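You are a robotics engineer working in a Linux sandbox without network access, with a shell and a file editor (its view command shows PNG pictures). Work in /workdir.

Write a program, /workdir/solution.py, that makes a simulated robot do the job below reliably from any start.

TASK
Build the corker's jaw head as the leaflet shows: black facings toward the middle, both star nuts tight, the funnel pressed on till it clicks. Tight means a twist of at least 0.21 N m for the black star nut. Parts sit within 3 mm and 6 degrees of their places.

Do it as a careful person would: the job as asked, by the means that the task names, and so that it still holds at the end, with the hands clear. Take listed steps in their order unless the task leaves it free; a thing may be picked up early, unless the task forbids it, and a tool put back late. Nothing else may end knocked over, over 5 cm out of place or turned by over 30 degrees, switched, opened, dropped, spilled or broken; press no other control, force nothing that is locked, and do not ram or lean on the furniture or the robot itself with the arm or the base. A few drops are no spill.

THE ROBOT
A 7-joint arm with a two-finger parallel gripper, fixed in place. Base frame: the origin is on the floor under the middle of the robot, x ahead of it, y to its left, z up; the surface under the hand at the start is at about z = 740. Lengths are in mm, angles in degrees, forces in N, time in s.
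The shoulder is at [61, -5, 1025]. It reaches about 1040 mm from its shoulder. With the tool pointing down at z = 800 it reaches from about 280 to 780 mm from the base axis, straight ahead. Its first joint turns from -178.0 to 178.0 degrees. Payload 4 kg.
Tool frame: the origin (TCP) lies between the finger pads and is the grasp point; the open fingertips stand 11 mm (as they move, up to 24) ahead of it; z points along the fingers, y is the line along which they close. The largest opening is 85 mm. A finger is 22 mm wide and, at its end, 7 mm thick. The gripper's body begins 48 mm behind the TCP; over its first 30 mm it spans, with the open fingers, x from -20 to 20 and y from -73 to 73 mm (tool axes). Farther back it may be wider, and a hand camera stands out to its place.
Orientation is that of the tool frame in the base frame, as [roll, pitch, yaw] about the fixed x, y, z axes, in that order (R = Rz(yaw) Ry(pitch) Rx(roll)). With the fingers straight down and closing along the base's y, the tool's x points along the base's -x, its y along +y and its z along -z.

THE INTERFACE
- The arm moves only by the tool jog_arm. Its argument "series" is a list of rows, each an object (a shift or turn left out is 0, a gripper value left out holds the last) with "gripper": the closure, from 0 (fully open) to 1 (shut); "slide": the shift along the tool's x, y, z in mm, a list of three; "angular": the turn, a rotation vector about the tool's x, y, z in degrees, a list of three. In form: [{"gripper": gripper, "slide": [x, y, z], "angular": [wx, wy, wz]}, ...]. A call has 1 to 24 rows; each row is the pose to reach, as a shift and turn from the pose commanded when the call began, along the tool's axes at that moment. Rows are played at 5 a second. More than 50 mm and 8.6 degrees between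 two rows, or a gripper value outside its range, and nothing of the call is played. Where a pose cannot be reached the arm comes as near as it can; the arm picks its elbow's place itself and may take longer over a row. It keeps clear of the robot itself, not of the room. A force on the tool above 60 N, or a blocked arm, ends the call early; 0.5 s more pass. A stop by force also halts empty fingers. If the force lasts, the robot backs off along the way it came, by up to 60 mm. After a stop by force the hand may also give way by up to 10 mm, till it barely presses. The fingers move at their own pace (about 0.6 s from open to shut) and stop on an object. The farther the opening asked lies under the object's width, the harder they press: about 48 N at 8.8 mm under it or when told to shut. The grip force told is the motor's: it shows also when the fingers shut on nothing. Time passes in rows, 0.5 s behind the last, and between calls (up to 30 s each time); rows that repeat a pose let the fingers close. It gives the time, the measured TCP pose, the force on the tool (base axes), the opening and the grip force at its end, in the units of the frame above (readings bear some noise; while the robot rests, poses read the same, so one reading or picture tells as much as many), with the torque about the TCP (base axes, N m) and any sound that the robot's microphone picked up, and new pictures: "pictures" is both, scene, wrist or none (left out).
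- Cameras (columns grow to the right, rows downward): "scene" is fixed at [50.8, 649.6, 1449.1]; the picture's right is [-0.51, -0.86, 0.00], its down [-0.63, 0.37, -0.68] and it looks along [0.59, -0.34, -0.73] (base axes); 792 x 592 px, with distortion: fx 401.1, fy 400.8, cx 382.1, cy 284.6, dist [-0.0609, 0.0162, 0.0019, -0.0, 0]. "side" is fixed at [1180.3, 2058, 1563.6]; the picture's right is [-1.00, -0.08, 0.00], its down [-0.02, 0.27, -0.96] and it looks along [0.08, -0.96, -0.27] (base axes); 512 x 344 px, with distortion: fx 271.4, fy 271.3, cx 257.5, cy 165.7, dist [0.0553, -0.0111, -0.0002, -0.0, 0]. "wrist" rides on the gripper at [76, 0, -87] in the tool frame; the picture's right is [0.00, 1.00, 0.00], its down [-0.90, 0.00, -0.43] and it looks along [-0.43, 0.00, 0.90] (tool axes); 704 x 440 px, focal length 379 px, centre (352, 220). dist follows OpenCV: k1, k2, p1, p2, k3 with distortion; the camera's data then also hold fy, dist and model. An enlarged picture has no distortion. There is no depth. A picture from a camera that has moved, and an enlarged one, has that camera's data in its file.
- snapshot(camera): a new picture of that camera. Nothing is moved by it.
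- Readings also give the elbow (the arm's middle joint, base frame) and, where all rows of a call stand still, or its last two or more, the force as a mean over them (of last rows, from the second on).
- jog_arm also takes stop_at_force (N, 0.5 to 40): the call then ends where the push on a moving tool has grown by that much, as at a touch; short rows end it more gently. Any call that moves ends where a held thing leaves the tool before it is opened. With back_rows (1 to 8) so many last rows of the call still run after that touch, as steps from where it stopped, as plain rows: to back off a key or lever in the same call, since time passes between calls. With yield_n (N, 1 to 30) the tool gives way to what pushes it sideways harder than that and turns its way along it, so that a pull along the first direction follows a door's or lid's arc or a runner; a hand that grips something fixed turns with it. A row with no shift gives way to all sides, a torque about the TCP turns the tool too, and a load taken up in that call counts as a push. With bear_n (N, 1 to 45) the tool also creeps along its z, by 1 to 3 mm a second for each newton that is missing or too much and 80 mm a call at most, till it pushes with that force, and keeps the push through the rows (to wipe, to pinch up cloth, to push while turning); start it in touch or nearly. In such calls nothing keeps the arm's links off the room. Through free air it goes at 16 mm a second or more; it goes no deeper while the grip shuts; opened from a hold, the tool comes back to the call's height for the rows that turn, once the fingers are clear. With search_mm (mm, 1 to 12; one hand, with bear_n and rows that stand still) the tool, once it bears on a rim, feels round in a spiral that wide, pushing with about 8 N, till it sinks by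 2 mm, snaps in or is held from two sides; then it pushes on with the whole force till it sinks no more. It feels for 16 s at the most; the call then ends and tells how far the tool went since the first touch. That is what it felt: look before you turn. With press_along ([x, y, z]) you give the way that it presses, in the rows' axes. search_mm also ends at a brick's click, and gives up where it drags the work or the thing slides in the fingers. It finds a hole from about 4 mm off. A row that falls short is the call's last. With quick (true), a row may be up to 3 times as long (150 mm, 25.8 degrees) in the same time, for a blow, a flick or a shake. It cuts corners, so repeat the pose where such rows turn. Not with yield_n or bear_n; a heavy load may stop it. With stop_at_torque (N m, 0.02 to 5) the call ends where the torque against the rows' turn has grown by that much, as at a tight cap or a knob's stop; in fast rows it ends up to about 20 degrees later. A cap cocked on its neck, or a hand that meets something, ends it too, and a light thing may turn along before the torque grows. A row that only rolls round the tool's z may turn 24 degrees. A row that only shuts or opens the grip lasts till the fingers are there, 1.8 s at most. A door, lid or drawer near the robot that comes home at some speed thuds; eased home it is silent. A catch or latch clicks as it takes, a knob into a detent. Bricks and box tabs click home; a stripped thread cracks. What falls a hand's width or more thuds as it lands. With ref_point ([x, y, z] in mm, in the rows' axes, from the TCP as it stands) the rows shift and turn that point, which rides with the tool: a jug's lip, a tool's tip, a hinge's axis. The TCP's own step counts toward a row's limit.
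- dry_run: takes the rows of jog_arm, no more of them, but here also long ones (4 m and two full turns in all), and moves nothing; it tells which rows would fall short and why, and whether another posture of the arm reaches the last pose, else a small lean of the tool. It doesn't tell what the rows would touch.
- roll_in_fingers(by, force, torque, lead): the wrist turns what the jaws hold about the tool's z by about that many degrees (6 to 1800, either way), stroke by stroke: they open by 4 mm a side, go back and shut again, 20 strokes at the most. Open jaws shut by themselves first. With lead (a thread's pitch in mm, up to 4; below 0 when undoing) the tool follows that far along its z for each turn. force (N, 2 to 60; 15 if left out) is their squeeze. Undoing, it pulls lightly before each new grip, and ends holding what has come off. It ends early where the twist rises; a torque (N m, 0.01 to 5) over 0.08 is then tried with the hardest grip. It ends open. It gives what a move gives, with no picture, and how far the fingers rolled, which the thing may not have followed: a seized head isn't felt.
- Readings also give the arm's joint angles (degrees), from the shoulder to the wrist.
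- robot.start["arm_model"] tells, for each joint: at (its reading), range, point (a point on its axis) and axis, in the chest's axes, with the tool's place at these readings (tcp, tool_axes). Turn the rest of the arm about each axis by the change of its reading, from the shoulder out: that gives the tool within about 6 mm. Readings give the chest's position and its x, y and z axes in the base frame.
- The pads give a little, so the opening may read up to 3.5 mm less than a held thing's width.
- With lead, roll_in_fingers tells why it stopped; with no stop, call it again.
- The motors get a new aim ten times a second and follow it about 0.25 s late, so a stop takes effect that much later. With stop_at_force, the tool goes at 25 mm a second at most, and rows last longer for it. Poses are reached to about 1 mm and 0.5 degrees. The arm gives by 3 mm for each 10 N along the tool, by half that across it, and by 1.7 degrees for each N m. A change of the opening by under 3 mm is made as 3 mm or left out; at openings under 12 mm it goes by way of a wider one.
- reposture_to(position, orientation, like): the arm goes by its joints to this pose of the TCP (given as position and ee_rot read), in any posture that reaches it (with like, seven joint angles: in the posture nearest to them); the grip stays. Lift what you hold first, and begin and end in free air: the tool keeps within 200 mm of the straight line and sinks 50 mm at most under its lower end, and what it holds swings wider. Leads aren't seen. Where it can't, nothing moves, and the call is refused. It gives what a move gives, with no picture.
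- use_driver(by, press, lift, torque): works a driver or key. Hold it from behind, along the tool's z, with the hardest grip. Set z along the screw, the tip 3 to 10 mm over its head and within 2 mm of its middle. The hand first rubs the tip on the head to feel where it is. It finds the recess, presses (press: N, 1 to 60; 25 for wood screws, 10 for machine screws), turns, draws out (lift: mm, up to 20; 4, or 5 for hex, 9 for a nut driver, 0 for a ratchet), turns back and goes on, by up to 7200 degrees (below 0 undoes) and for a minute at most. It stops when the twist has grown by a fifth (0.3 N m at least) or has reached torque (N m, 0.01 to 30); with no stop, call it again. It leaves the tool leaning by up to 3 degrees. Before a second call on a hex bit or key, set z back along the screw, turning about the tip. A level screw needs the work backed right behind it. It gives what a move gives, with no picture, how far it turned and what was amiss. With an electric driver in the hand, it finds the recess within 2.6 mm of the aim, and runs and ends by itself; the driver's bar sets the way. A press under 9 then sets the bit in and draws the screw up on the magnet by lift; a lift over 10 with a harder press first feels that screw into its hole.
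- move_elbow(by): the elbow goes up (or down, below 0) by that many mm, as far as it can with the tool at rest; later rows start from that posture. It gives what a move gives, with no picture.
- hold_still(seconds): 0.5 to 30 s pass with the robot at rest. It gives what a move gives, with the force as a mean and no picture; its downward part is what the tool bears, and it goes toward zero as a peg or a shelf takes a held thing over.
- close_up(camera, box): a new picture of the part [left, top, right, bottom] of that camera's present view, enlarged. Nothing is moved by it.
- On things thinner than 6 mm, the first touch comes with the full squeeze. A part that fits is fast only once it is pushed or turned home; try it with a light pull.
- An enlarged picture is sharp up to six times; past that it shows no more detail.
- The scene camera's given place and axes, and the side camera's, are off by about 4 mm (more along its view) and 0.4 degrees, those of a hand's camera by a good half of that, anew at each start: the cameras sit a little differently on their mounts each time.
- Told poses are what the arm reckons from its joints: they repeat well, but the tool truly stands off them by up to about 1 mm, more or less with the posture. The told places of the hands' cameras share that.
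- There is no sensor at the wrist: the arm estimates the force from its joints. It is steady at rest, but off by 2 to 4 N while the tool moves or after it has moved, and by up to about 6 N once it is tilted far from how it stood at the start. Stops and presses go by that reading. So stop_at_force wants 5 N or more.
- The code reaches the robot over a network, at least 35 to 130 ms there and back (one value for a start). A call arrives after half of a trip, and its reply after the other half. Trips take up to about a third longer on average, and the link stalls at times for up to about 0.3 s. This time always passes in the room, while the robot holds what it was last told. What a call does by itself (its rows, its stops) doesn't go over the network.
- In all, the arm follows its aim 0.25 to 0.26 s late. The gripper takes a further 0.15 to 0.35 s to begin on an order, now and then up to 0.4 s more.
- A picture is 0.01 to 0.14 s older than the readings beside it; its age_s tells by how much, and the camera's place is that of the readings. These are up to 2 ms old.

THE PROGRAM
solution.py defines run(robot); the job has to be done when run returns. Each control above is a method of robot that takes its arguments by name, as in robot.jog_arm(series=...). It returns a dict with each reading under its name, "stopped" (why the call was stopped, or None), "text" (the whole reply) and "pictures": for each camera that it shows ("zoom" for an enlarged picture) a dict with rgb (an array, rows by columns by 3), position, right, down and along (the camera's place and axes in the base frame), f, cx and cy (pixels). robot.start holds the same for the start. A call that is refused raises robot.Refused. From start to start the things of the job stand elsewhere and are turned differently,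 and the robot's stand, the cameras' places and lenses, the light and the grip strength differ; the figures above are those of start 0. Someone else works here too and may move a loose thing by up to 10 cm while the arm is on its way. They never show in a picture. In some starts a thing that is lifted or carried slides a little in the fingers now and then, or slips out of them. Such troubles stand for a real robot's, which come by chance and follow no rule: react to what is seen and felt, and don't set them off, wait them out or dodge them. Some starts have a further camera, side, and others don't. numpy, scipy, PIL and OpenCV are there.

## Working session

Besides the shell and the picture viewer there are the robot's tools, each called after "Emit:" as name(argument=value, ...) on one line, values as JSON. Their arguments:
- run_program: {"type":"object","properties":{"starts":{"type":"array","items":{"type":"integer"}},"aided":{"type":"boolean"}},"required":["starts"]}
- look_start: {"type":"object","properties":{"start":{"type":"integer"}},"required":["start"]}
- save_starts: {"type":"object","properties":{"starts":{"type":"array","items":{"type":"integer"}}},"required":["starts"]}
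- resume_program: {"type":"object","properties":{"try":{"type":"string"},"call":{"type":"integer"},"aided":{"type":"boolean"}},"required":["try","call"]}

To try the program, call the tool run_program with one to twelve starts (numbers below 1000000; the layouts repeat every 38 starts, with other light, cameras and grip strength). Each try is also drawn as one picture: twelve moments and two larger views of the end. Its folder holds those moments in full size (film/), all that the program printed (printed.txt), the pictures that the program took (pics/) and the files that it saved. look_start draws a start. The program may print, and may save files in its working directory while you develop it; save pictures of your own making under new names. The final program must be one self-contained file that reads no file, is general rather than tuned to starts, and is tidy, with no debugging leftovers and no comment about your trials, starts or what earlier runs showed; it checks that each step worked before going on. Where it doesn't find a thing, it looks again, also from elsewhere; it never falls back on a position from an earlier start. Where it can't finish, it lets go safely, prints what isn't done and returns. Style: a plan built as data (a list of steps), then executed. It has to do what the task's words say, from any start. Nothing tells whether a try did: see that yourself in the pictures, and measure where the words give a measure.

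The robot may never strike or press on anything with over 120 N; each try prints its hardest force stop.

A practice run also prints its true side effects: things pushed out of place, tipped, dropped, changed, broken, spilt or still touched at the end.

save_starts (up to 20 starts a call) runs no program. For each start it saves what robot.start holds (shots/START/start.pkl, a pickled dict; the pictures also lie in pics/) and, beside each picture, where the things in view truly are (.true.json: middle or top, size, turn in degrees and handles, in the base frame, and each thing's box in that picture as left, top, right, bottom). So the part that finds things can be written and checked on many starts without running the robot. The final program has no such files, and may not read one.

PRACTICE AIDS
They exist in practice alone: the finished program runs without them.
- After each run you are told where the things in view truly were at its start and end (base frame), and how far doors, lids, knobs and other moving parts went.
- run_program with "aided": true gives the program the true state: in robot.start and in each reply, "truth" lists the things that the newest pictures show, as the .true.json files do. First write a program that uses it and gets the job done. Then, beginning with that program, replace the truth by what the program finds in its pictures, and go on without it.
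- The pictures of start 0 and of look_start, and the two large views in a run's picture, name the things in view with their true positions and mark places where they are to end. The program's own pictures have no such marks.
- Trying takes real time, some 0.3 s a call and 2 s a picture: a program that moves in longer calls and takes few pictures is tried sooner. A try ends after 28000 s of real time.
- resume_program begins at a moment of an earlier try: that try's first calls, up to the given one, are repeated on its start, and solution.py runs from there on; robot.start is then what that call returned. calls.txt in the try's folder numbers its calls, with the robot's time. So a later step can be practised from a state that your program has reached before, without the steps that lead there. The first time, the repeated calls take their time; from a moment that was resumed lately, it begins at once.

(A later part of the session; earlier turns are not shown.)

```bash
cd /workdir/dev; cat p4_bench.py
```

```text
# ---------------------------------------------------------------- what lies where

def corners_of(pose, half):
    return apply(pose, grid(*((-h, h) for h in half)))


def hull_of(view, box, margin=0.0):
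    return cv2.convexHull(view.pixels(corners_of(box[0], box[1] + margin)).astype(np.float32))


def hull_holds(view, box, pixel, margin=0.0):
    return cv2.pointPolygonTest(hull_of(view, box, margin), tuple(map(float, pixel)), False) > 0


def mask_of(view, boxes, margin):
    mask = np.zeros(view.rgb.shape[:2], np.uint8)
    for box in boxes:
        if ((corners_of(*box) - view.eye) @ view.camera[:3, 2] > 50).all():
            cv2.fillConvexPoly(mask, np.rint(hull_of(view, box, margin)).astype(np.int32), 1)
    return mask > 0


def facing_agrees(view, pose):
    """For a jaw: the share of spots on it that are brass or black as they should be."""
    spots = [(x, y, z, 0, 0, np.sign(z)) for x in (-15, -8, 8, 15) for y in (-6, 6) for z in (-15, 15)]
    spots += [(x, y, z, 0, np.sign(y), 0) for x in (-15, -8, 8, 15) for y in (-9, 9) for z in (-8, 8)]
    spots = np.array(spots, float)
    places, normals = apply(pose, spots[:, :3]), spots[:, 3:] @ pose[:3, :3].T
    toward = view.eye - places
    seen = ((toward * normals).sum(1) > 0.25 * norm(toward, axis=1)) & view.shows(places)
    if not seen.any():
        return 0.0
    columns, rows = np.rint(view.pixels(places[seen])).astype(int).T
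    brass = view.tone[rows, columns, 0] - view.tone[rows, columns, 2] > 0.4
    return np.mean(brass != ((spots[seen, 0] > 0) & (spots[seen, 1] < 0)))


def paint_agrees(view, kind, pose):
    """How well the picture's colours bear out such a part at that pose, from 0 to 1."""
    if kind is JAW:
        return facing_agrees(view, pose)
    return min(1.0, view.share(view.paints[kind.paint], apply(pose, kind.spots)) / 0.7)


def fit_part(view, kind, poses, reach, doubt=None, axes=np.eye(4)):
    """The best pose of such a part near the rough poses, and its score."""
    doubt = doubt or (10, 10, 4 * (kind is COVER), 0, 0, 20 * bool(period_of(kind, poses[0])))
    fits = [refine([view], kind.edges, pose, doubt, axes) for pose in sweep(view, kind.edges, poses, reach)[:3]]
    fits = [(pose, score * paint_agrees(view, kind, pose)) for pose, score in fits]
    return max(fits, key=lambda fit: fit[1], default=(poses[0], 0.0))


def period_of(kind, pose):
    return kind.period if abs(pose[2, 2]) > 0.98 else 360


def turnings(kind, pose, yaws=None):
    """The pose turned about the vertical by these yaws, or else in all ways that look different."""
    period = period_of(kind, pose)
    if yaws is None:
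        yaws = np.arange(0, period, 4 if kind is COVER else 10)
    return [nudged(pose, np.array([0, 0, 0, 0, 0, yaw])) for yaw in yaws] if period else [pose]


class Hunt:
    """A random search in several views for a part that may lie in any pose among known things."""

    def __init__(self, views, kind, boxes, twins):
        """boxes are the solids that it cannot lie in, twins those that have its colour."""
        self.views, self.kind, self.boxes = views, kind, boxes
        self.edges = kind.edges[::2].astype(np.float32)
        self.random = np.random.default_rng(0)
        self.likeness = []
        for view in views:
            view.blockers = [(pose, half - 1) for pose, half in boxes]
            mask = view.paints[kind.paint]
            if kind.paint == "black":
                mask = mask & (view.smooth[..., 1] < 0.75 * view.table_colour()[1])
            self.likeness.append((mask * np.where(view.table | mask_of(view, twins, 1), 0.5, 1)).astype(np.float32))

    def focus(self, blur, middle):
        """Blurs the edges and colours of the views by that many mm."""
        self.maps = []
        for view, likeness in zip(self.views, self.likeness):
            sigma, field = blur * view.scale(middle), view.edge_field(1.0)
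            real, imaginary, likeness = (cv2.GaussianBlur(np.ascontiguousarray(part, np.float32), (0, 0), sigma)
                                         for part in (field.real, field.imag, likeness))
            field = (real + 1j * imaginary) * np.hypot(1, sigma / 1.3)
            self.maps.append((view, field / np.maximum(abs(field), 1), likeness))

    @staticmethod
    def read(view, picture, points):
        columns, rows = np.moveaxis(np.clip(view.pixels(points) + 0.5, 0, view.size - 1).astype(int), -1, 0)
        return picture[rows, columns]

    def rate(self, turns, places):
        """For many poses at once: how well edges and colours agree, less what sinks into other things."""
        edges, rating = self.edges, 0
        spots = np.einsum("nij,mj->nmi", turns, self.kind.spots[::2]) + places[:, None]
        for view, field, likeness in self.maps:
            eyes = np.einsum("nij,ni->nj", turns, view.eye - places).astype(np.float32)
            first, second = (eyes @ edges[:, i:i + 3].T > (edges[:, :3] * edges[:, i:i + 3]).sum(1) for i in (6, 9))
            pose, edge = np.nonzero(np.where(edges[:, 12] > 0, first != second, first | second))
            points = np.einsum("nij,nj->ni", turns[pose], edges[edge, :3]) + places[pose]
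            ahead = points + np.einsum("nij,nj->ni", turns[pose], edges[edge, 3:6])
            along = (view.pixels(ahead) - view.pixels(points)) @ [1, -1j]
            agreement = -(self.read(view, field, points) * along ** 2).real / (abs(along) ** 2 + 0.1)
            rating += np.bincount(pose, agreement, len(turns)) / (np.bincount(pose, None, len(turns)) + 5)
            rating += self.read(view, likeness, spots).mean(1)
        return rating / len(self.maps) - 2 * self.sunk(spots)

    def sunk(self, spots):
        inside = np.zeros(spots.shape[:-1], bool)
        for pose, half in self.boxes:
            inside |= (abs(apply(inv(pose), spots)) < half - 1).all(-1)
        return inside.mean(-1)

    def best(self, turns, places, groups):
        """Of each of so many equal groups of poses the best one, with its rating."""
        ratings = np.concatenate([self.rate(turns[i:i + 3000], places[i:i + 3000]) for i in range(0, len(turns), 3000)])
        chosen = ratings.reshape(groups, -1).argmax(1) + np.arange(groups) * (len(turns) // groups)
        return turns[chosen], places[chosen], ratings[chosen]

    def run(self, region):
        """The best pose with its middle in that box, and its score."""
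        kind, random, middle = self.kind, self.random, region[0][:3, 3]
        size, blur = max(kind.half), max(2.5, max(kind.half) / 16)
        self.focus(min(size, 12) / 2, middle)
        places = apply(region[0], random.uniform(-1, 1, (400000, 3)) * region[1])
        if kind is not COVER:
            places = places[np.argsort(-sum(self.read(view, likeness, places) for view, _, likeness in self.maps))[:12000]]
        places = random.choice(places, 48000)
        turns = Rotation.random(len(places), random_state=0)
        if kind is COVER:
            turns = Rotation.from_euler("xyz", random.normal(0, (14, 12, 1000), (len(places), 3)), degrees=True)
        self.focus(blur, middle)
        turns, places, ratings = self.best(turns.as_matrix(), places, 4000)
        for count, children, share in ((500, 24, 1), (300, 32, 0.8), (150, 48, 0.6), (80, 64, 0.45), (40, 96, 0.3), (16, 160, 0.2)):
            self.focus(max(0.7, blur * share), middle)
            parents = np.repeat(np.argsort(-ratings)[:count], children)
            steps = random.normal(0, 1.2 * blur * share, (len(parents), 6)) * (random.random((len(parents), 6)) < 0.6)
            steps[::children] = 0
            arms = np.hypot(np.roll(kind.half, 1), np.roll(kind.half, 2))
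            turns = turns[parents] @ Rotation.from_rotvec(1.5 * steps[:, 3:] / arms).as_matrix()
            turns, places, ratings = self.best(turns, places[parents] + steps[:, :3] * [1, 1, 1.8], count)
        poses = [shift(*places[i]) @ turn(*Rotation.from_matrix(turns[i]).as_rotvec(degrees=True))
                 for i in np.argsort(-ratings)[:6]]
        pose, _ = max(map(self.polish, poses), key=lambda fit: fit[1])
        flips = [] if kind.reversible or kind is COVER else [turn(*180 * axis) for axis in (X, Y, Z)]
        pose, score = max((self.polish(pose @ flip) for flip in [np.eye(4)] + flips), key=lambda fit: fit[1])
        return (pose @ turn(x=180) if kind.reversible and pose[2, 2] < 0 else pose), score

    def polish(self, pose):
        pose, score = refine(self.views, self.kind.edges, pose, self.kind.freedom, pose, (2.5, *FINE))
        paint = np.mean([paint_agrees(view, self.kind, pose) for view in self.views])
        return pose, score * paint * (1 - self.sunk(apply(pose, self.kind.spots)))


GOOD_FIT, FAIR_FIT = 0.7, 0.6
# Places to look from: distance from the base, bearing, height over the table, lean of the fingers.
STATIONS = [(500, 5, 300, 0), (500, 40, 300, 0), (670, 38, 305, 15), (650, 8, 305, 15), (670, -22, 305, 15),
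            (500, -28, 300, 0), (800, -18, 270, 30), (800, 8, 290, 30), (800, 32, 270, 30),
            (560, 55, 260, 5), (590, 22, 260, 5), (590, -10, 260, 5), (560, -45, 260, 5),
            (450, -12, 220, 0), (450, 22, 220, 0)]


class Bench:
    """Keeps track of the housing, the loose parts and the free table."""
    CELL, ORIGIN, CELLS = 4.0, np.array([100.0, -800.0]), (280, 420)

    def __init__(self, arm):
        self.arm = arm
        self.housing = None             # pose of the middle of its top face
        self.table = NOMINAL_TABLE
        self.things = []                # the loose parts
        self.built = []                 # the steps whose parts are built in
        self.cover_rest = []            # the box of the cover's rest, once it is known
        self.dismissed = []             # patches that were looked at and are no parts
        self.doubtful = []              # (score, kind, place) of fits that were nearly good enough
        self.rounds = 0                 # of looks over the table
        self.bare = np.zeros(self.CELLS, bool)

    def visit(self, radius, bearing, height, lean):
        pose = turn(z=bearing) @ shift(radius, 0, self.table + height) @ fingers_down(0, lean)
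        self.arm.travel(pose, self.table + 150)

    # ---- the housing

    def find_housing(self):
        for station in [(600, 8, 305, 10)] + STATIONS:
            self.visit(*station)
            view = self.arm.look()
            greens = [(area, place) for colour, place, area in patches(view, self.table - TABLE)
                      if colour == "green" and area > 3000]
            for _, place in sorted(greens, key=lambda green: -green[0]):
                self.arm.go(shift(*place + 190 * Z) @ fingers_down(heading(place)))
                view = self.arm.look()
                poses = [shift(*place) @ turn(z=yaw) for yaw in np.arange(-90, 90, 3)]
                pose = sweep(view, HOUSING_EDGES, poses, 60)[0]
                pose, score = refine([view], HOUSING_EDGES, pose, (10, 10, 10, 0, 0, 10))
                if score > 0.4:
                    self.housing, self.arm.white = pose, view.table_colour()
                    return
        raise Trouble("the housing was not found")

    def calibrate(self):
        """Feels the housing's height, then fits its pose and the camera's mount to views from all round."""
        arm = self.arm
        spot = self.housing @ shift(44, -50, tip_reach(0))
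        arm.open_to(0)
        arm.travel(spot @ shift(z=14) @ fingers_down(0), self.table + 150)
        if arm.feel(spot @ shift(z=-12) @ fingers_down(0), 6) < 2:
            raise Trouble("the housing's top was not felt")
        top = arm.tool[2, 3] - tip_reach(0)
        self.housing, self.table = at_height(self.housing, top), top + TABLE
        arm.rise(top + 90)
        arm.open_to(FULL_OPENING)
        views = []
        for aside, yaw in ((-60, 0), (0, -90), (0, 0), (60, 0), (0, 90), (0, 178)):
            arm.go(self.housing @ shift(0, aside, 90) @ fingers_down(yaw))
            views.append(arm.zoom(self.housing[:3, 3], 115))
        rough = self.housing

        def arrange(numbers, view):
            view.remount(shift(*numbers[:3]) @ turn(*numbers[3:6]))
            return nudged(rough, numbers[6:])

        numbers = solve(views, HOUSING_EDGES, arrange, (3, 3, 3, 0.3, 0.3, 0.3, 5, 5, 0, 0, 0, 2), (6, 3, 1.2, 0.6))
        scores = [view.match(moved(arrange(numbers, view), HOUSING_EDGES)) for view in views]
        if np.median(scores) < 0.5:
            raise Trouble("the views of the housing do not agree")
        self.housing = nudged(rough, numbers[6:])
        arm.mount = shift(*numbers[:3]) @ turn(*numbers[3:6])

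    # ---- loose parts

    def missing(self, kinds=KINDS):
        return [kind for kind in kinds if sum(thing.kind is kind for thing in self.things + self.built) < kind.count]

    def seated_things(self):
        return [Thing(step.kind, self.housing @ step.seat) for step in self.built]

    def fixtures(self):
        return ([(self.housing @ shift(*middle), np.array(half, float)) for middle, half in HOUSING_BOXES]
                + [thing.box() for thing in self.seated_things()])

    def boxes(self, but=None):
        return self.fixtures() + [thing.box() for thing in self.things if thing is not but]

    def survey(self, kinds=KINDS):
        """Looks over the table until all parts of these kinds are known; the second round is thorough."""
        for thorough in (False, True):
            self.dismissed, self.doubtful = [], []
            aside = (0, -9, 9, -5, 5)[self.rounds % 5]
            self.rounds += 1
            for radius, bearing, height, lean in STATIONS:
                if self.missing(kinds):
                    self.visit(radius, bearing + aside, height, lean)
                    self.update(thorough)
            for _, kind, place in sorted(self.doubtful, key=lambda fit: -fit[0])[:4]:
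                if kind in self.missing(kinds):
                    self.look_round(place, 0)
        for kind, side in product(kinds, (-50, 50)):
            if self.missing([kind]):
                self.hunt(kind, apply(self.housing, side * Y))

    def find_again(self, kind, place):
        """Searches for a part of that kind near the place where it was lost, and on the housing."""
        local = apply(inv(self.housing), place)
        on_housing = apply(self.housing, np.clip(local, (-30, -60, 0), (30, 60, 0)))
        searches = [partial(self.look_round, place, aside) for aside in (0, -9, 9)]
        if norm(on_housing[:2] - place[:2]) < 170:
            searches.insert(1, partial(self.hunt, kind, on_housing))
        if 400 < norm(place[:2]) < 760:
            searches.append(partial(self.hunt, kind, place))
        for search in searches:
            if self.missing([kind]):
                search()

    def look_round(self, place, aside):
        radius = norm(place[:2])
        lean = np.clip((radius - 640) / 7, 0, 35)
        self.dismissed = []
        self.visit(np.clip(radius - 30 - 3 * lean, 420, 830), heading(place) + aside, 190, lean)
        self.update(thorough=True)

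    def hunt(self, kind, place):
        """Searches round that place, from three sides, for a part of that kind that may lie anyhow."""
        arm, views = self.arm, []
        spot = shift(*place[:2], self.table + 165)
        for spin in (120, 0, -120) if arm.spin > 0 else (-120, 0, 120):
            arm.closure = 0.0
            arm.travel(spot @ fingers_down(heading(place) + spin), self.table + 150)
            views.append(arm.look())
        twins = [thing.box() for thing in self.things + self.seated_things() if thing.kind.paint == kind.paint]
        top = (at_height(spot, self.table - 50), np.array([400.0, 400.0, 50.0]))
        region = (at_height(spot, self.table + 45), np.array([110.0, 110.0, 42.0]))
        pose, score = Hunt(views, kind, self.boxes() + [top], twins).run(region)
        if score > 0.45:
            self.things.append(Thing(kind, pose, tuple(views)))

    def update(self, thorough):
        """Takes a picture; forgets parts that are gone and learns those that are new.

        A thorough look also finds parts that lie on their sides or heads.
        """
        if self.arm.opening < FULL_OPENING - 3:
            self.arm.open_to(FULL_OPENING)
        view = self.arm.look()
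        self.mark_bare(view)
        others = ~(view.table | mask_of(view, self.boxes(), 3)) if thorough else None
        seen = [(colour, place, area, view.pixels(place)) for colour, place, area in patches(view, self.table + 15, others)]
        for thing in [thing for thing in self.things if not thing.views]:
            if view.shows(corners_of(*thing.box())).all() and not self.hidden(view, thing) and not any(
                    colour == thing.kind.patch and hull_holds(view, thing.box(), pixel)
                    for colour, _, _, pixel in seen):
                self.things.remove(thing)
        order = {"dark": 1, "any": 2}
        for colour, place, area, pixel in sorted(seen, key=lambda patch: (order.get(patch[0], 0), -patch[2])):
            kinds = [kind for kind in KINDS if kind.patch == colour and kind.areas[0] < area < kind.areas[1]]
            if colour == "any":
                kinds = [kind for kind in self.missing() if 0.3 < area / (4 * kind.half[0] * kind.half[1]) < 4]
            known = any(hull_holds(view, box, pixel, 3) for box in self.fixtures()) or any(
                hull_holds(view, thing.box(), pixel, 4 * (colour in order))
                for thing in self.things if colour in (*order, thing.kind.patch))
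            tried = any(other == colour and norm(place - spot) < 6 for other, spot in self.dismissed)
            if kinds and not known and not tried and view.shows(place + grid((-9, 9), (-9, 9), (0,))).all():
                if not self.identify(place, kinds, thorough):
                    self.dismissed.append((colour, place))

    def hidden(self, view, thing):
        return any(crosses(apply(inv(pose), view.eye), apply(inv(pose), thing.pose[None, :3, 3]),
                           np.array([[-half, half]]))[0] for pose, half in self.boxes(but=thing))

    def identify(self, place, kinds, thorough):
        """Takes a closer look at that place and notes the part that lies there, if there is one."""
        view = self.arm.zoom(place, 75)
        spot = shift(place[0], place[1], self.table)
        fits = []
        for kind in kinds:
            rests = [fit_part(view, kind, turnings(kind, spot @ kind.rest(index)), 15)
                     for index in range(len(kind.rests) if thorough else 1)]
            pose, score = max(rests, key=lambda fit: fit[1])
            if kind is COVER and score > 0.45:
                pose, score = fit_part(self.arm.zoom(place, 190), kind, turnings(kind, pose), 4)
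            fits.append((score + 0.1 * (kind.uprightness(pose) > 0.9) + 0.1 * (kind is COVER), kind, pose, score))
        _, kind, pose, score = max(fits, key=lambda fit: fit[0])
        if score < (FAIR_FIT if thorough else GOOD_FIT):
            self.doubtful += [(score, kind, place)] * bool(score > 0.45)
            return False
        self.things = [thing for thing in self.things if apart(thing.pose, pose) > 12] + [Thing(kind, pose)]
        if kind is COVER and not self.cover_rest:
            self.cover_rest = [(at_height(pose, self.table + 5), np.array([64.0, 36.0, 5.0]))]
        return True

    # ---- free room

    def mark_bare(self, view):
        cells = grid(*map(np.arange, self.CELLS))
        places = np.c_[self.ORIGIN + self.CELL * cells, np.full(len(cells), self.table)]
        pixels = np.rint(view.pixels(places)).astype(int)
        inside = ((pixels >= 0) & (pixels < view.size)).all(1)
        self.bare[tuple(cells[inside].T)] |= view.table[pixels[inside, 1], pixels[inside, 0]]

    def strangeness(self):
        """For each cell, how far it lies inside of what is not table: the leaflet, cartons, the edge."""
        free = self.bare.astype(np.uint8)
        for pose, half in self.boxes() + self.cover_rest:
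            cells = (corners_of(pose, half + 20)[:, :2] - self.ORIGIN) / self.CELL
            cv2.fillConvexPoly(free, cv2.convexHull(np.rint(cells[:, ::-1]).astype(np.int32)), 1)
        strange = cv2.morphologyEx(1 - free, cv2.MORPH_OPEN, cv2.getStructuringElement(cv2.MORPH_ELLIPSE, (15, 15)))
        inside, outside = (cv2.distanceTransform(mask, cv2.DIST_L2, 3) for mask in (strange, 1 - strange))
        return self.CELL * np.clip(inside - outside, -100, 100)

    def clearance_gauge(self, but=None):
        """A function that tells how near a cloud of points comes to anything on the table."""
        depth = self.strangeness()
        boxes = [(inv(pose), pose, half) for pose, half in self.boxes(but) + self.cover_rest]

        def gauge(points):
            cells = np.clip(np.rint((points[:, :2] - self.ORIGIN) / self.CELL).astype(int), 0,
                            np.array(self.CELLS) - 1)
            slope = np.maximum(points[:, 2] - self.table - 40, 0) / 1.5
            gaps = [np.min(slope - depth[cells[:, 0], cells[:, 1]])]
            for local, pose, half in boxes:
                if norm(pose[:2, 3] - points[0, :2]) < 200 + half.max():
                    outside = abs(apply(local, points)) - half
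                    gaps.append(np.min(norm(np.maximum(outside, 0), axis=1) + np.minimum(outside.max(1), 0)))
            return min(gaps)

        return gauge
```

```bash
cd /workdir/dev; cat p5_pick.py
```

```text
# ---------------------------------------------------------------- picking

LEANS = range(-40, 60, 5)       # within these the hand stays clear of the table


@dataclass
class Grasp:
    tool: np.ndarray
    width: float
    final: bool                 # held as its step needs it; otherwise it is set down nearer or turned
    opening: float = FULL_OPENING


def closing_lines(thing):
    """(direction, width, cost) of the nearly level lines along which the fingers can close on a part."""
    kind, axes = thing.kind, thing.pose[:3, :3].T
    if kind is JAW:
        lines = [(apply(turn(z=skew), axis), 2 * half, 2 * abs(skew))
                 for axis, half in zip(axes, kind.half) for skew in (0, -10, 10, -20, 20)]
    elif kind is COVER:
        lines = [(axes[1], kind.width, 0)]
    else:
        others = [apply(turn(z=yaw), X) for yaw in range(0, 180, 15)] if abs(axes[2, 2]) > 0.97 else [Z]
        lines = [(np.cross(axes[2], other), kind.width, 0) for other in others] + [(axes[2], 2 * kind.half[2], 0)]
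    lines = [(sign * way / norm(way), width, cost) for way, width, cost in lines for sign in (1, -1)]
    return [(way, width, cost + 100 * abs(way[2])) for way, width, cost in lines if abs(way[2]) < 0.6]


def grip_top(thing, way):
    """Up to which height both fingers meet a part when they close along that line."""
    points = apply(thing.pose, thing.kind.edges[:, :3])
    return min(points[side > side.max() - 1.2, 2].max() for side in (points @ way, -points @ way))


def pinch(thing, way, width, lean):
    """The tool's pose that has the part as well between its pads as what it lies on allows."""
    down = way * way[2] - Z
    pose = np.eye(4)
    pose[:3, :3] = np.stack([np.cross(way, down) / norm(down), way, down / norm(down)], 1)
    point = apply(thing.pose, thing.kind.waist * Z)
    room = point[2] - thing.span()[0] - 1.5
    sine, cosine = max(abs(np.sin(np.radians(lean))), 1e-3), np.cos(np.radians(lean))
    deep = min(5, 0.7 * room)
    aside = np.clip(11 - (room - deep * cosine) / sine, 0, 8)
    deep = min(deep, (room - (11 - aside) * sine) / cosine)
    return shift(*point) @ pose @ turn(y=lean) @ shift(np.sign(lean) * aside, 0, deep - tip_reach(width))


def setting_lean(held):
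    """How many quarter turns the held part will still lack, and the lean at which to set it down."""
    axis = held.pose[:3, 2 if abs(held.pose[1, 2]) < 0.7 else 0]
    leans = wrap(heading([-axis[2], axis[0]]) + np.arange(0, 360, 90))
    options = [(round(1 - held.kind.uprightness(fingers_down(0, lean) @ held.pose)), lean)
               for lean in leans if LEANS[0] - 5 < lean < LEANS[-1] + 5]
    return min(options, key=lambda option: (option[0], abs(option[1])))


class Picker:
    """Brings a part into the fingers."""

    def __init__(self, arm, bench):
        self.arm, self.bench = arm, bench
        self.tried = []                 # the grasps so far; a part that is still there gets a different one

    def seat_tool(self, step, held):
        """The tool's pose that sets a part, held at that pose, on its seat."""
        seat = self.bench.housing @ step.seat
        if step.kind is JAW:
            return seat @ inv(held)
        yaws = [0 if held[0, 3] < 0 else 180] if step.kind is SPRING else [0, 180]
        tools = [seat @ turn(z=yaw - yaw_of(inv(held))) @ inv(held) for yaw in yaws]
        return min(tools, key=lambda tool: abs(self.arm.spin_of(tool) + 20))

    def final_grasps(self, step, thing):
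        """(cost, grasp) for the ways to take a standing part so that it can be built in."""
        kind, pose = thing.kind, thing.pose
        if pose[2, 2] < 0.995:
            return
        tips = max(kind.half[2] - step.depth, self.bench.table + 1.5 - pose[2, 3])
        for yaw in range(0, 360, {0: 15, 360: 180}.get(kind.period, kind.period)):
            sides = {JAW: [np.cos(np.radians(yaw))], SPRING: [-1, 1]}.get(kind, [0])
            for side in sides:
                tool = pose @ turn(z=yaw) @ shift(side * step.offset, 0, tips + tip_reach(kind.width)) @ fingers_down(0)
                here, there = (abs(self.arm.spin_of(at)) for at in (tool, self.seat_tool(step, inv(tool) @ pose)))
                cost = here / 4 + 3 * max(here - 140, 0) + max(there - 120, 0) + 10 * (side > 0 and kind is SPRING)
                yield cost, Grasp(tool, kind.width, True)

    def first_grasps(self, thing):
        """(cost, grasp) for the ways to take a part in order to set it down nearer or to right it."""
        kind = thing.kind
        for way, width, cost in closing_lines(thing):
            along, top = np.cross(Z, way) / norm(np.cross(Z, way)), grip_top(thing, way)
            length = np.ptp(apply(thing.pose, kind.edges[:, :3]) @ along) / 2
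            shares = (0, -0.5, 0.5) if kind in (COVER, FUNNEL) else (0, -0.5, 0.5, -1, 1)
            for lean in LEANS:
                tool = pinch(thing, way, width, lean)
                spin = abs(self.arm.spin_of(tool))
                if spin < (150 if lean == 0 else 135):
                    lacking, later = setting_lean(Thing(kind, inv(tool) @ thing.pose))
                    total = 300 * (1 + lacking) + cost + max(abs(lean - 7), abs(later - 7)) + spin / 10
                    spare = top - apply(tool, tip_reach(width) * Z)[2] - 3
                    for share, up in product(shares, np.arange(0, max(spare, 1), 2.5 + spare // 12)):
                        moved_by = shift(*share * length * along + up * Z)
                        yield total + 250 * share ** 2 + 20 * up, Grasp(moved_by @ tool, width, False)

    def plan_grasp(self, step, thing):
        """The cheapest grasp that is in reach and leaves room round the hand, or None."""
        gauge = self.bench.clearance_gauge(but=thing)
        best, least = None, np.inf
        for options in (self.final_grasps(step, thing), self.first_grasps(thing)):
            for cost, grasp in sorted(options, key=lambda option: option[0]) if least > 300 else []:
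                if cost > least:
                    break
                if self.arm.reaches(grasp.tool) and self.arm.reaches(shift(z=60) @ grasp.tool):
                    cost += 120 * sum(norm((grasp.tool - tool)[:3, 3]) + norm(turn_of(inv(tool) @ grasp.tool)) < 14
                                      for tool in self.tried)
                    for extra in (22, 10, 6):
                        opening = min(grasp.width + extra, FULL_OPENING)
                        room = gauge(apply(grasp.tool, hand_points(opening)))
                        total = cost + 150 / extra + 30 * max(8 - room, 0)
                        if room > 0 and total < least:
                            best, least = replace(grasp, opening=opening), total
        return best

    def choose(self, step):
        """A part of the step's kind that can be taken, fallen ones first and then the nearest, and its grasp."""
        bench, kind = self.bench, step.kind
        if not any(thing.kind is kind for thing in bench.things):
            bench.survey([kind])
        things = [thing for thing in bench.things if thing.kind is kind]
        for thing in sorted(things, key=lambda thing: (not thing.views, norm(thing.pose[:2, 3]))):
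            grasp = self.plan_grasp(step, thing)
            if grasp:
                self.tried.append(grasp.tool)
                return thing, grasp
        for thing in things:
            bench.things.remove(thing)
            bench.find_again(kind, thing.pose[:3, 3])
        raise Trouble(f"no {kind.name} was found that can be taken")

    def hover(self, thing, grasp):
        """The pose from which the open fingers come down on the part."""
        lowest = apply(grasp.tool, hand_points(grasp.opening))[:, 2].min()
        up = Z - grasp.tool[:3, 1] * grasp.tool[2, 1]
        return shift(*up / up[2] * (max(self.bench.table + 48, thing.span()[1] + 14) - lowest)) @ grasp.tool

    def approach(self, step):
        """Stands over a part of the step's kind, freshly seen, and returns it with its grasp."""
        arm, bench, kind = self.arm, self.bench, step.kind
        for _ in range(4):
            thing, grasp = self.choose(step)
            arm.closure = 1 - grasp.opening / FULL_OPENING
            hover = self.hover(thing, grasp)
            arm.travel(hover, hover[2, 3] + 55)
            view = arm.zoom(thing.pose[:3, 3], 50 + max(kind.half))
            if thing.views:
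                pose, _ = refine([view, *thing.views], kind.edges, thing.pose, kind.freedom, thing.pose)
                score = view.match(moved(pose, kind.edges)) + 0.25
            else:
                pose, score = fit_part(view, kind, turnings(kind, thing.pose, (0, -5, 5)), 8)
            if score >= FAIR_FIT:
                grasp.tool, thing.pose = pose @ inv(thing.pose) @ grasp.tool, pose
                return thing, grasp
            bench.things.remove(thing)
            bench.find_again(kind, thing.pose[:3, 3])
        raise Trouble(f"the {kind.name} is never where it was seen")

    def take(self, thing, grasp):
        arm, kind = self.arm, thing.kind
        arm.go(self.hover(thing, grasp))
        self.bench.things.remove(thing)
        arm.let_go_at = thing.pose[:3, 3]
        if arm.feel(grasp.tool, 10) > 2.5:
            raise Trouble(f"the fingers met something beside the {kind.name}")
        arm.open_to(grasp.width - kind.squeeze)
        pose = inv(arm.tool) @ thing.pose
        if not grasp.width - 4.5 < arm.opening < max(grasp.width, np.ptp(moved(pose, kind.edges)[:, 1])) + 2.5:
            arm.open_to(grasp.opening)
            raise Trouble(f"the {kind.name} is not well gripped")
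        pose = shift(y=-pose[1, 3]) @ pose
        arm.held = Thing(kind, pose if arm.opening > grasp.width + 1.5 and not grasp.final else self.squared(pose))
        arm.rise(arm.aim[2, 3] + 60)

    @staticmethod
    def squared(pose):
        """The pose in the tool's frame after the pads have turned the part flat to them."""
        axis = pose[:3, np.argmax(abs(pose[1, :3]))]
        vector = np.degrees(np.cross(axis, Y) * np.sign(axis[1]))
        return pose if abs(axis[1]) < 0.9 else nudged(pose, np.r_[0, 0, 0, vector])

    def setting_place(self):
        """The tool's pose that puts the held part, as upright as may be, on the nearest free spot."""
        arm, bench, held = self.arm, self.bench, self.arm.held
        lacking, lean = setting_lean(held)
        hand = hand_points(min(arm.opening + 14, FULL_OPENING))
        gauge = bench.clearance_gauge()
        body = grid(*(np.linspace(-half, half, 2 + int(half / 5)) for half in held.kind.half))
        spots = [apply(turn(z=bearing), radius * X) for radius in range(500, 730, 20) for bearing in range(-50, 60, 2)]
        best, most = None, 2.0
        for spot in sorted(spots, key=lambda spot: norm(spot[:2] - arm.tool[:2, 3])):
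            side = 90 if arm.spin > 0 else -90
            for spin in ([] if lacking else [np.clip(arm.spin, -120, 120)]) + [side, -side]:
                tool = fingers_down(heading(spot) + spin, lean)
                part = Thing(held.kind, tool @ held.pose)
                lowest = min(part.span()[0], apply(tool, hand)[:, 2].min() - 2)
                tool = shift(*spot[:2] - part.pose[:2, 3], bench.table - lowest) @ tool
                if arm.reaches(tool) and arm.reaches(shift(z=90) @ tool):
                    righting = [shift(*spot[:2], bench.table + 30) @ fingers_down(yaw_of(tool), lean)
                                for lean in (-50, 50) if lacking]
                    room = min(gauge(apply(tool @ held.pose, body)),
                               *(2 * gauge(apply(pose, hand)) for pose in [tool, *righting]))
                    if room > 40:
                        return tool
                    if room > most:
                        best, most = tool, room
        if best is None:
            raise Trouble(f"there is no room to set the {held.kind.name} down")
        return best

    def set_down(self):
        arm, bench, held = self.arm, self.bench, self.arm.held
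        tool = self.setting_place()
        arm.travel(shift(z=14) @ tool, max(tool[2, 3] + 90, arm.aim[2, 3]))
        arm.feel(shift(z=-1.5) @ tool, 6)
        pose, kind = arm.tool @ held.pose, held.kind
        arm.open_to(arm.opening + 14)
        arm.rise(tool[2, 3] + 60)
        if kind.uprightness(pose) > 0.99:
            pose = shift(*pose[:2, 3], bench.table + kind.half[2]) @ turn(z=heading(pose[:, 0]))
            bench.things.append(Thing(kind, pose))
        else:
            bench.find_again(kind, pose[:3, 3])

    def fetch(self, step):
        for _ in range(5):
            thing, grasp = self.approach(step)
            self.take(thing, grasp)
            if grasp.final:
                return
            self.set_down()
        raise Trouble(f"the {step.kind.name} could not be stood up within reach")
```

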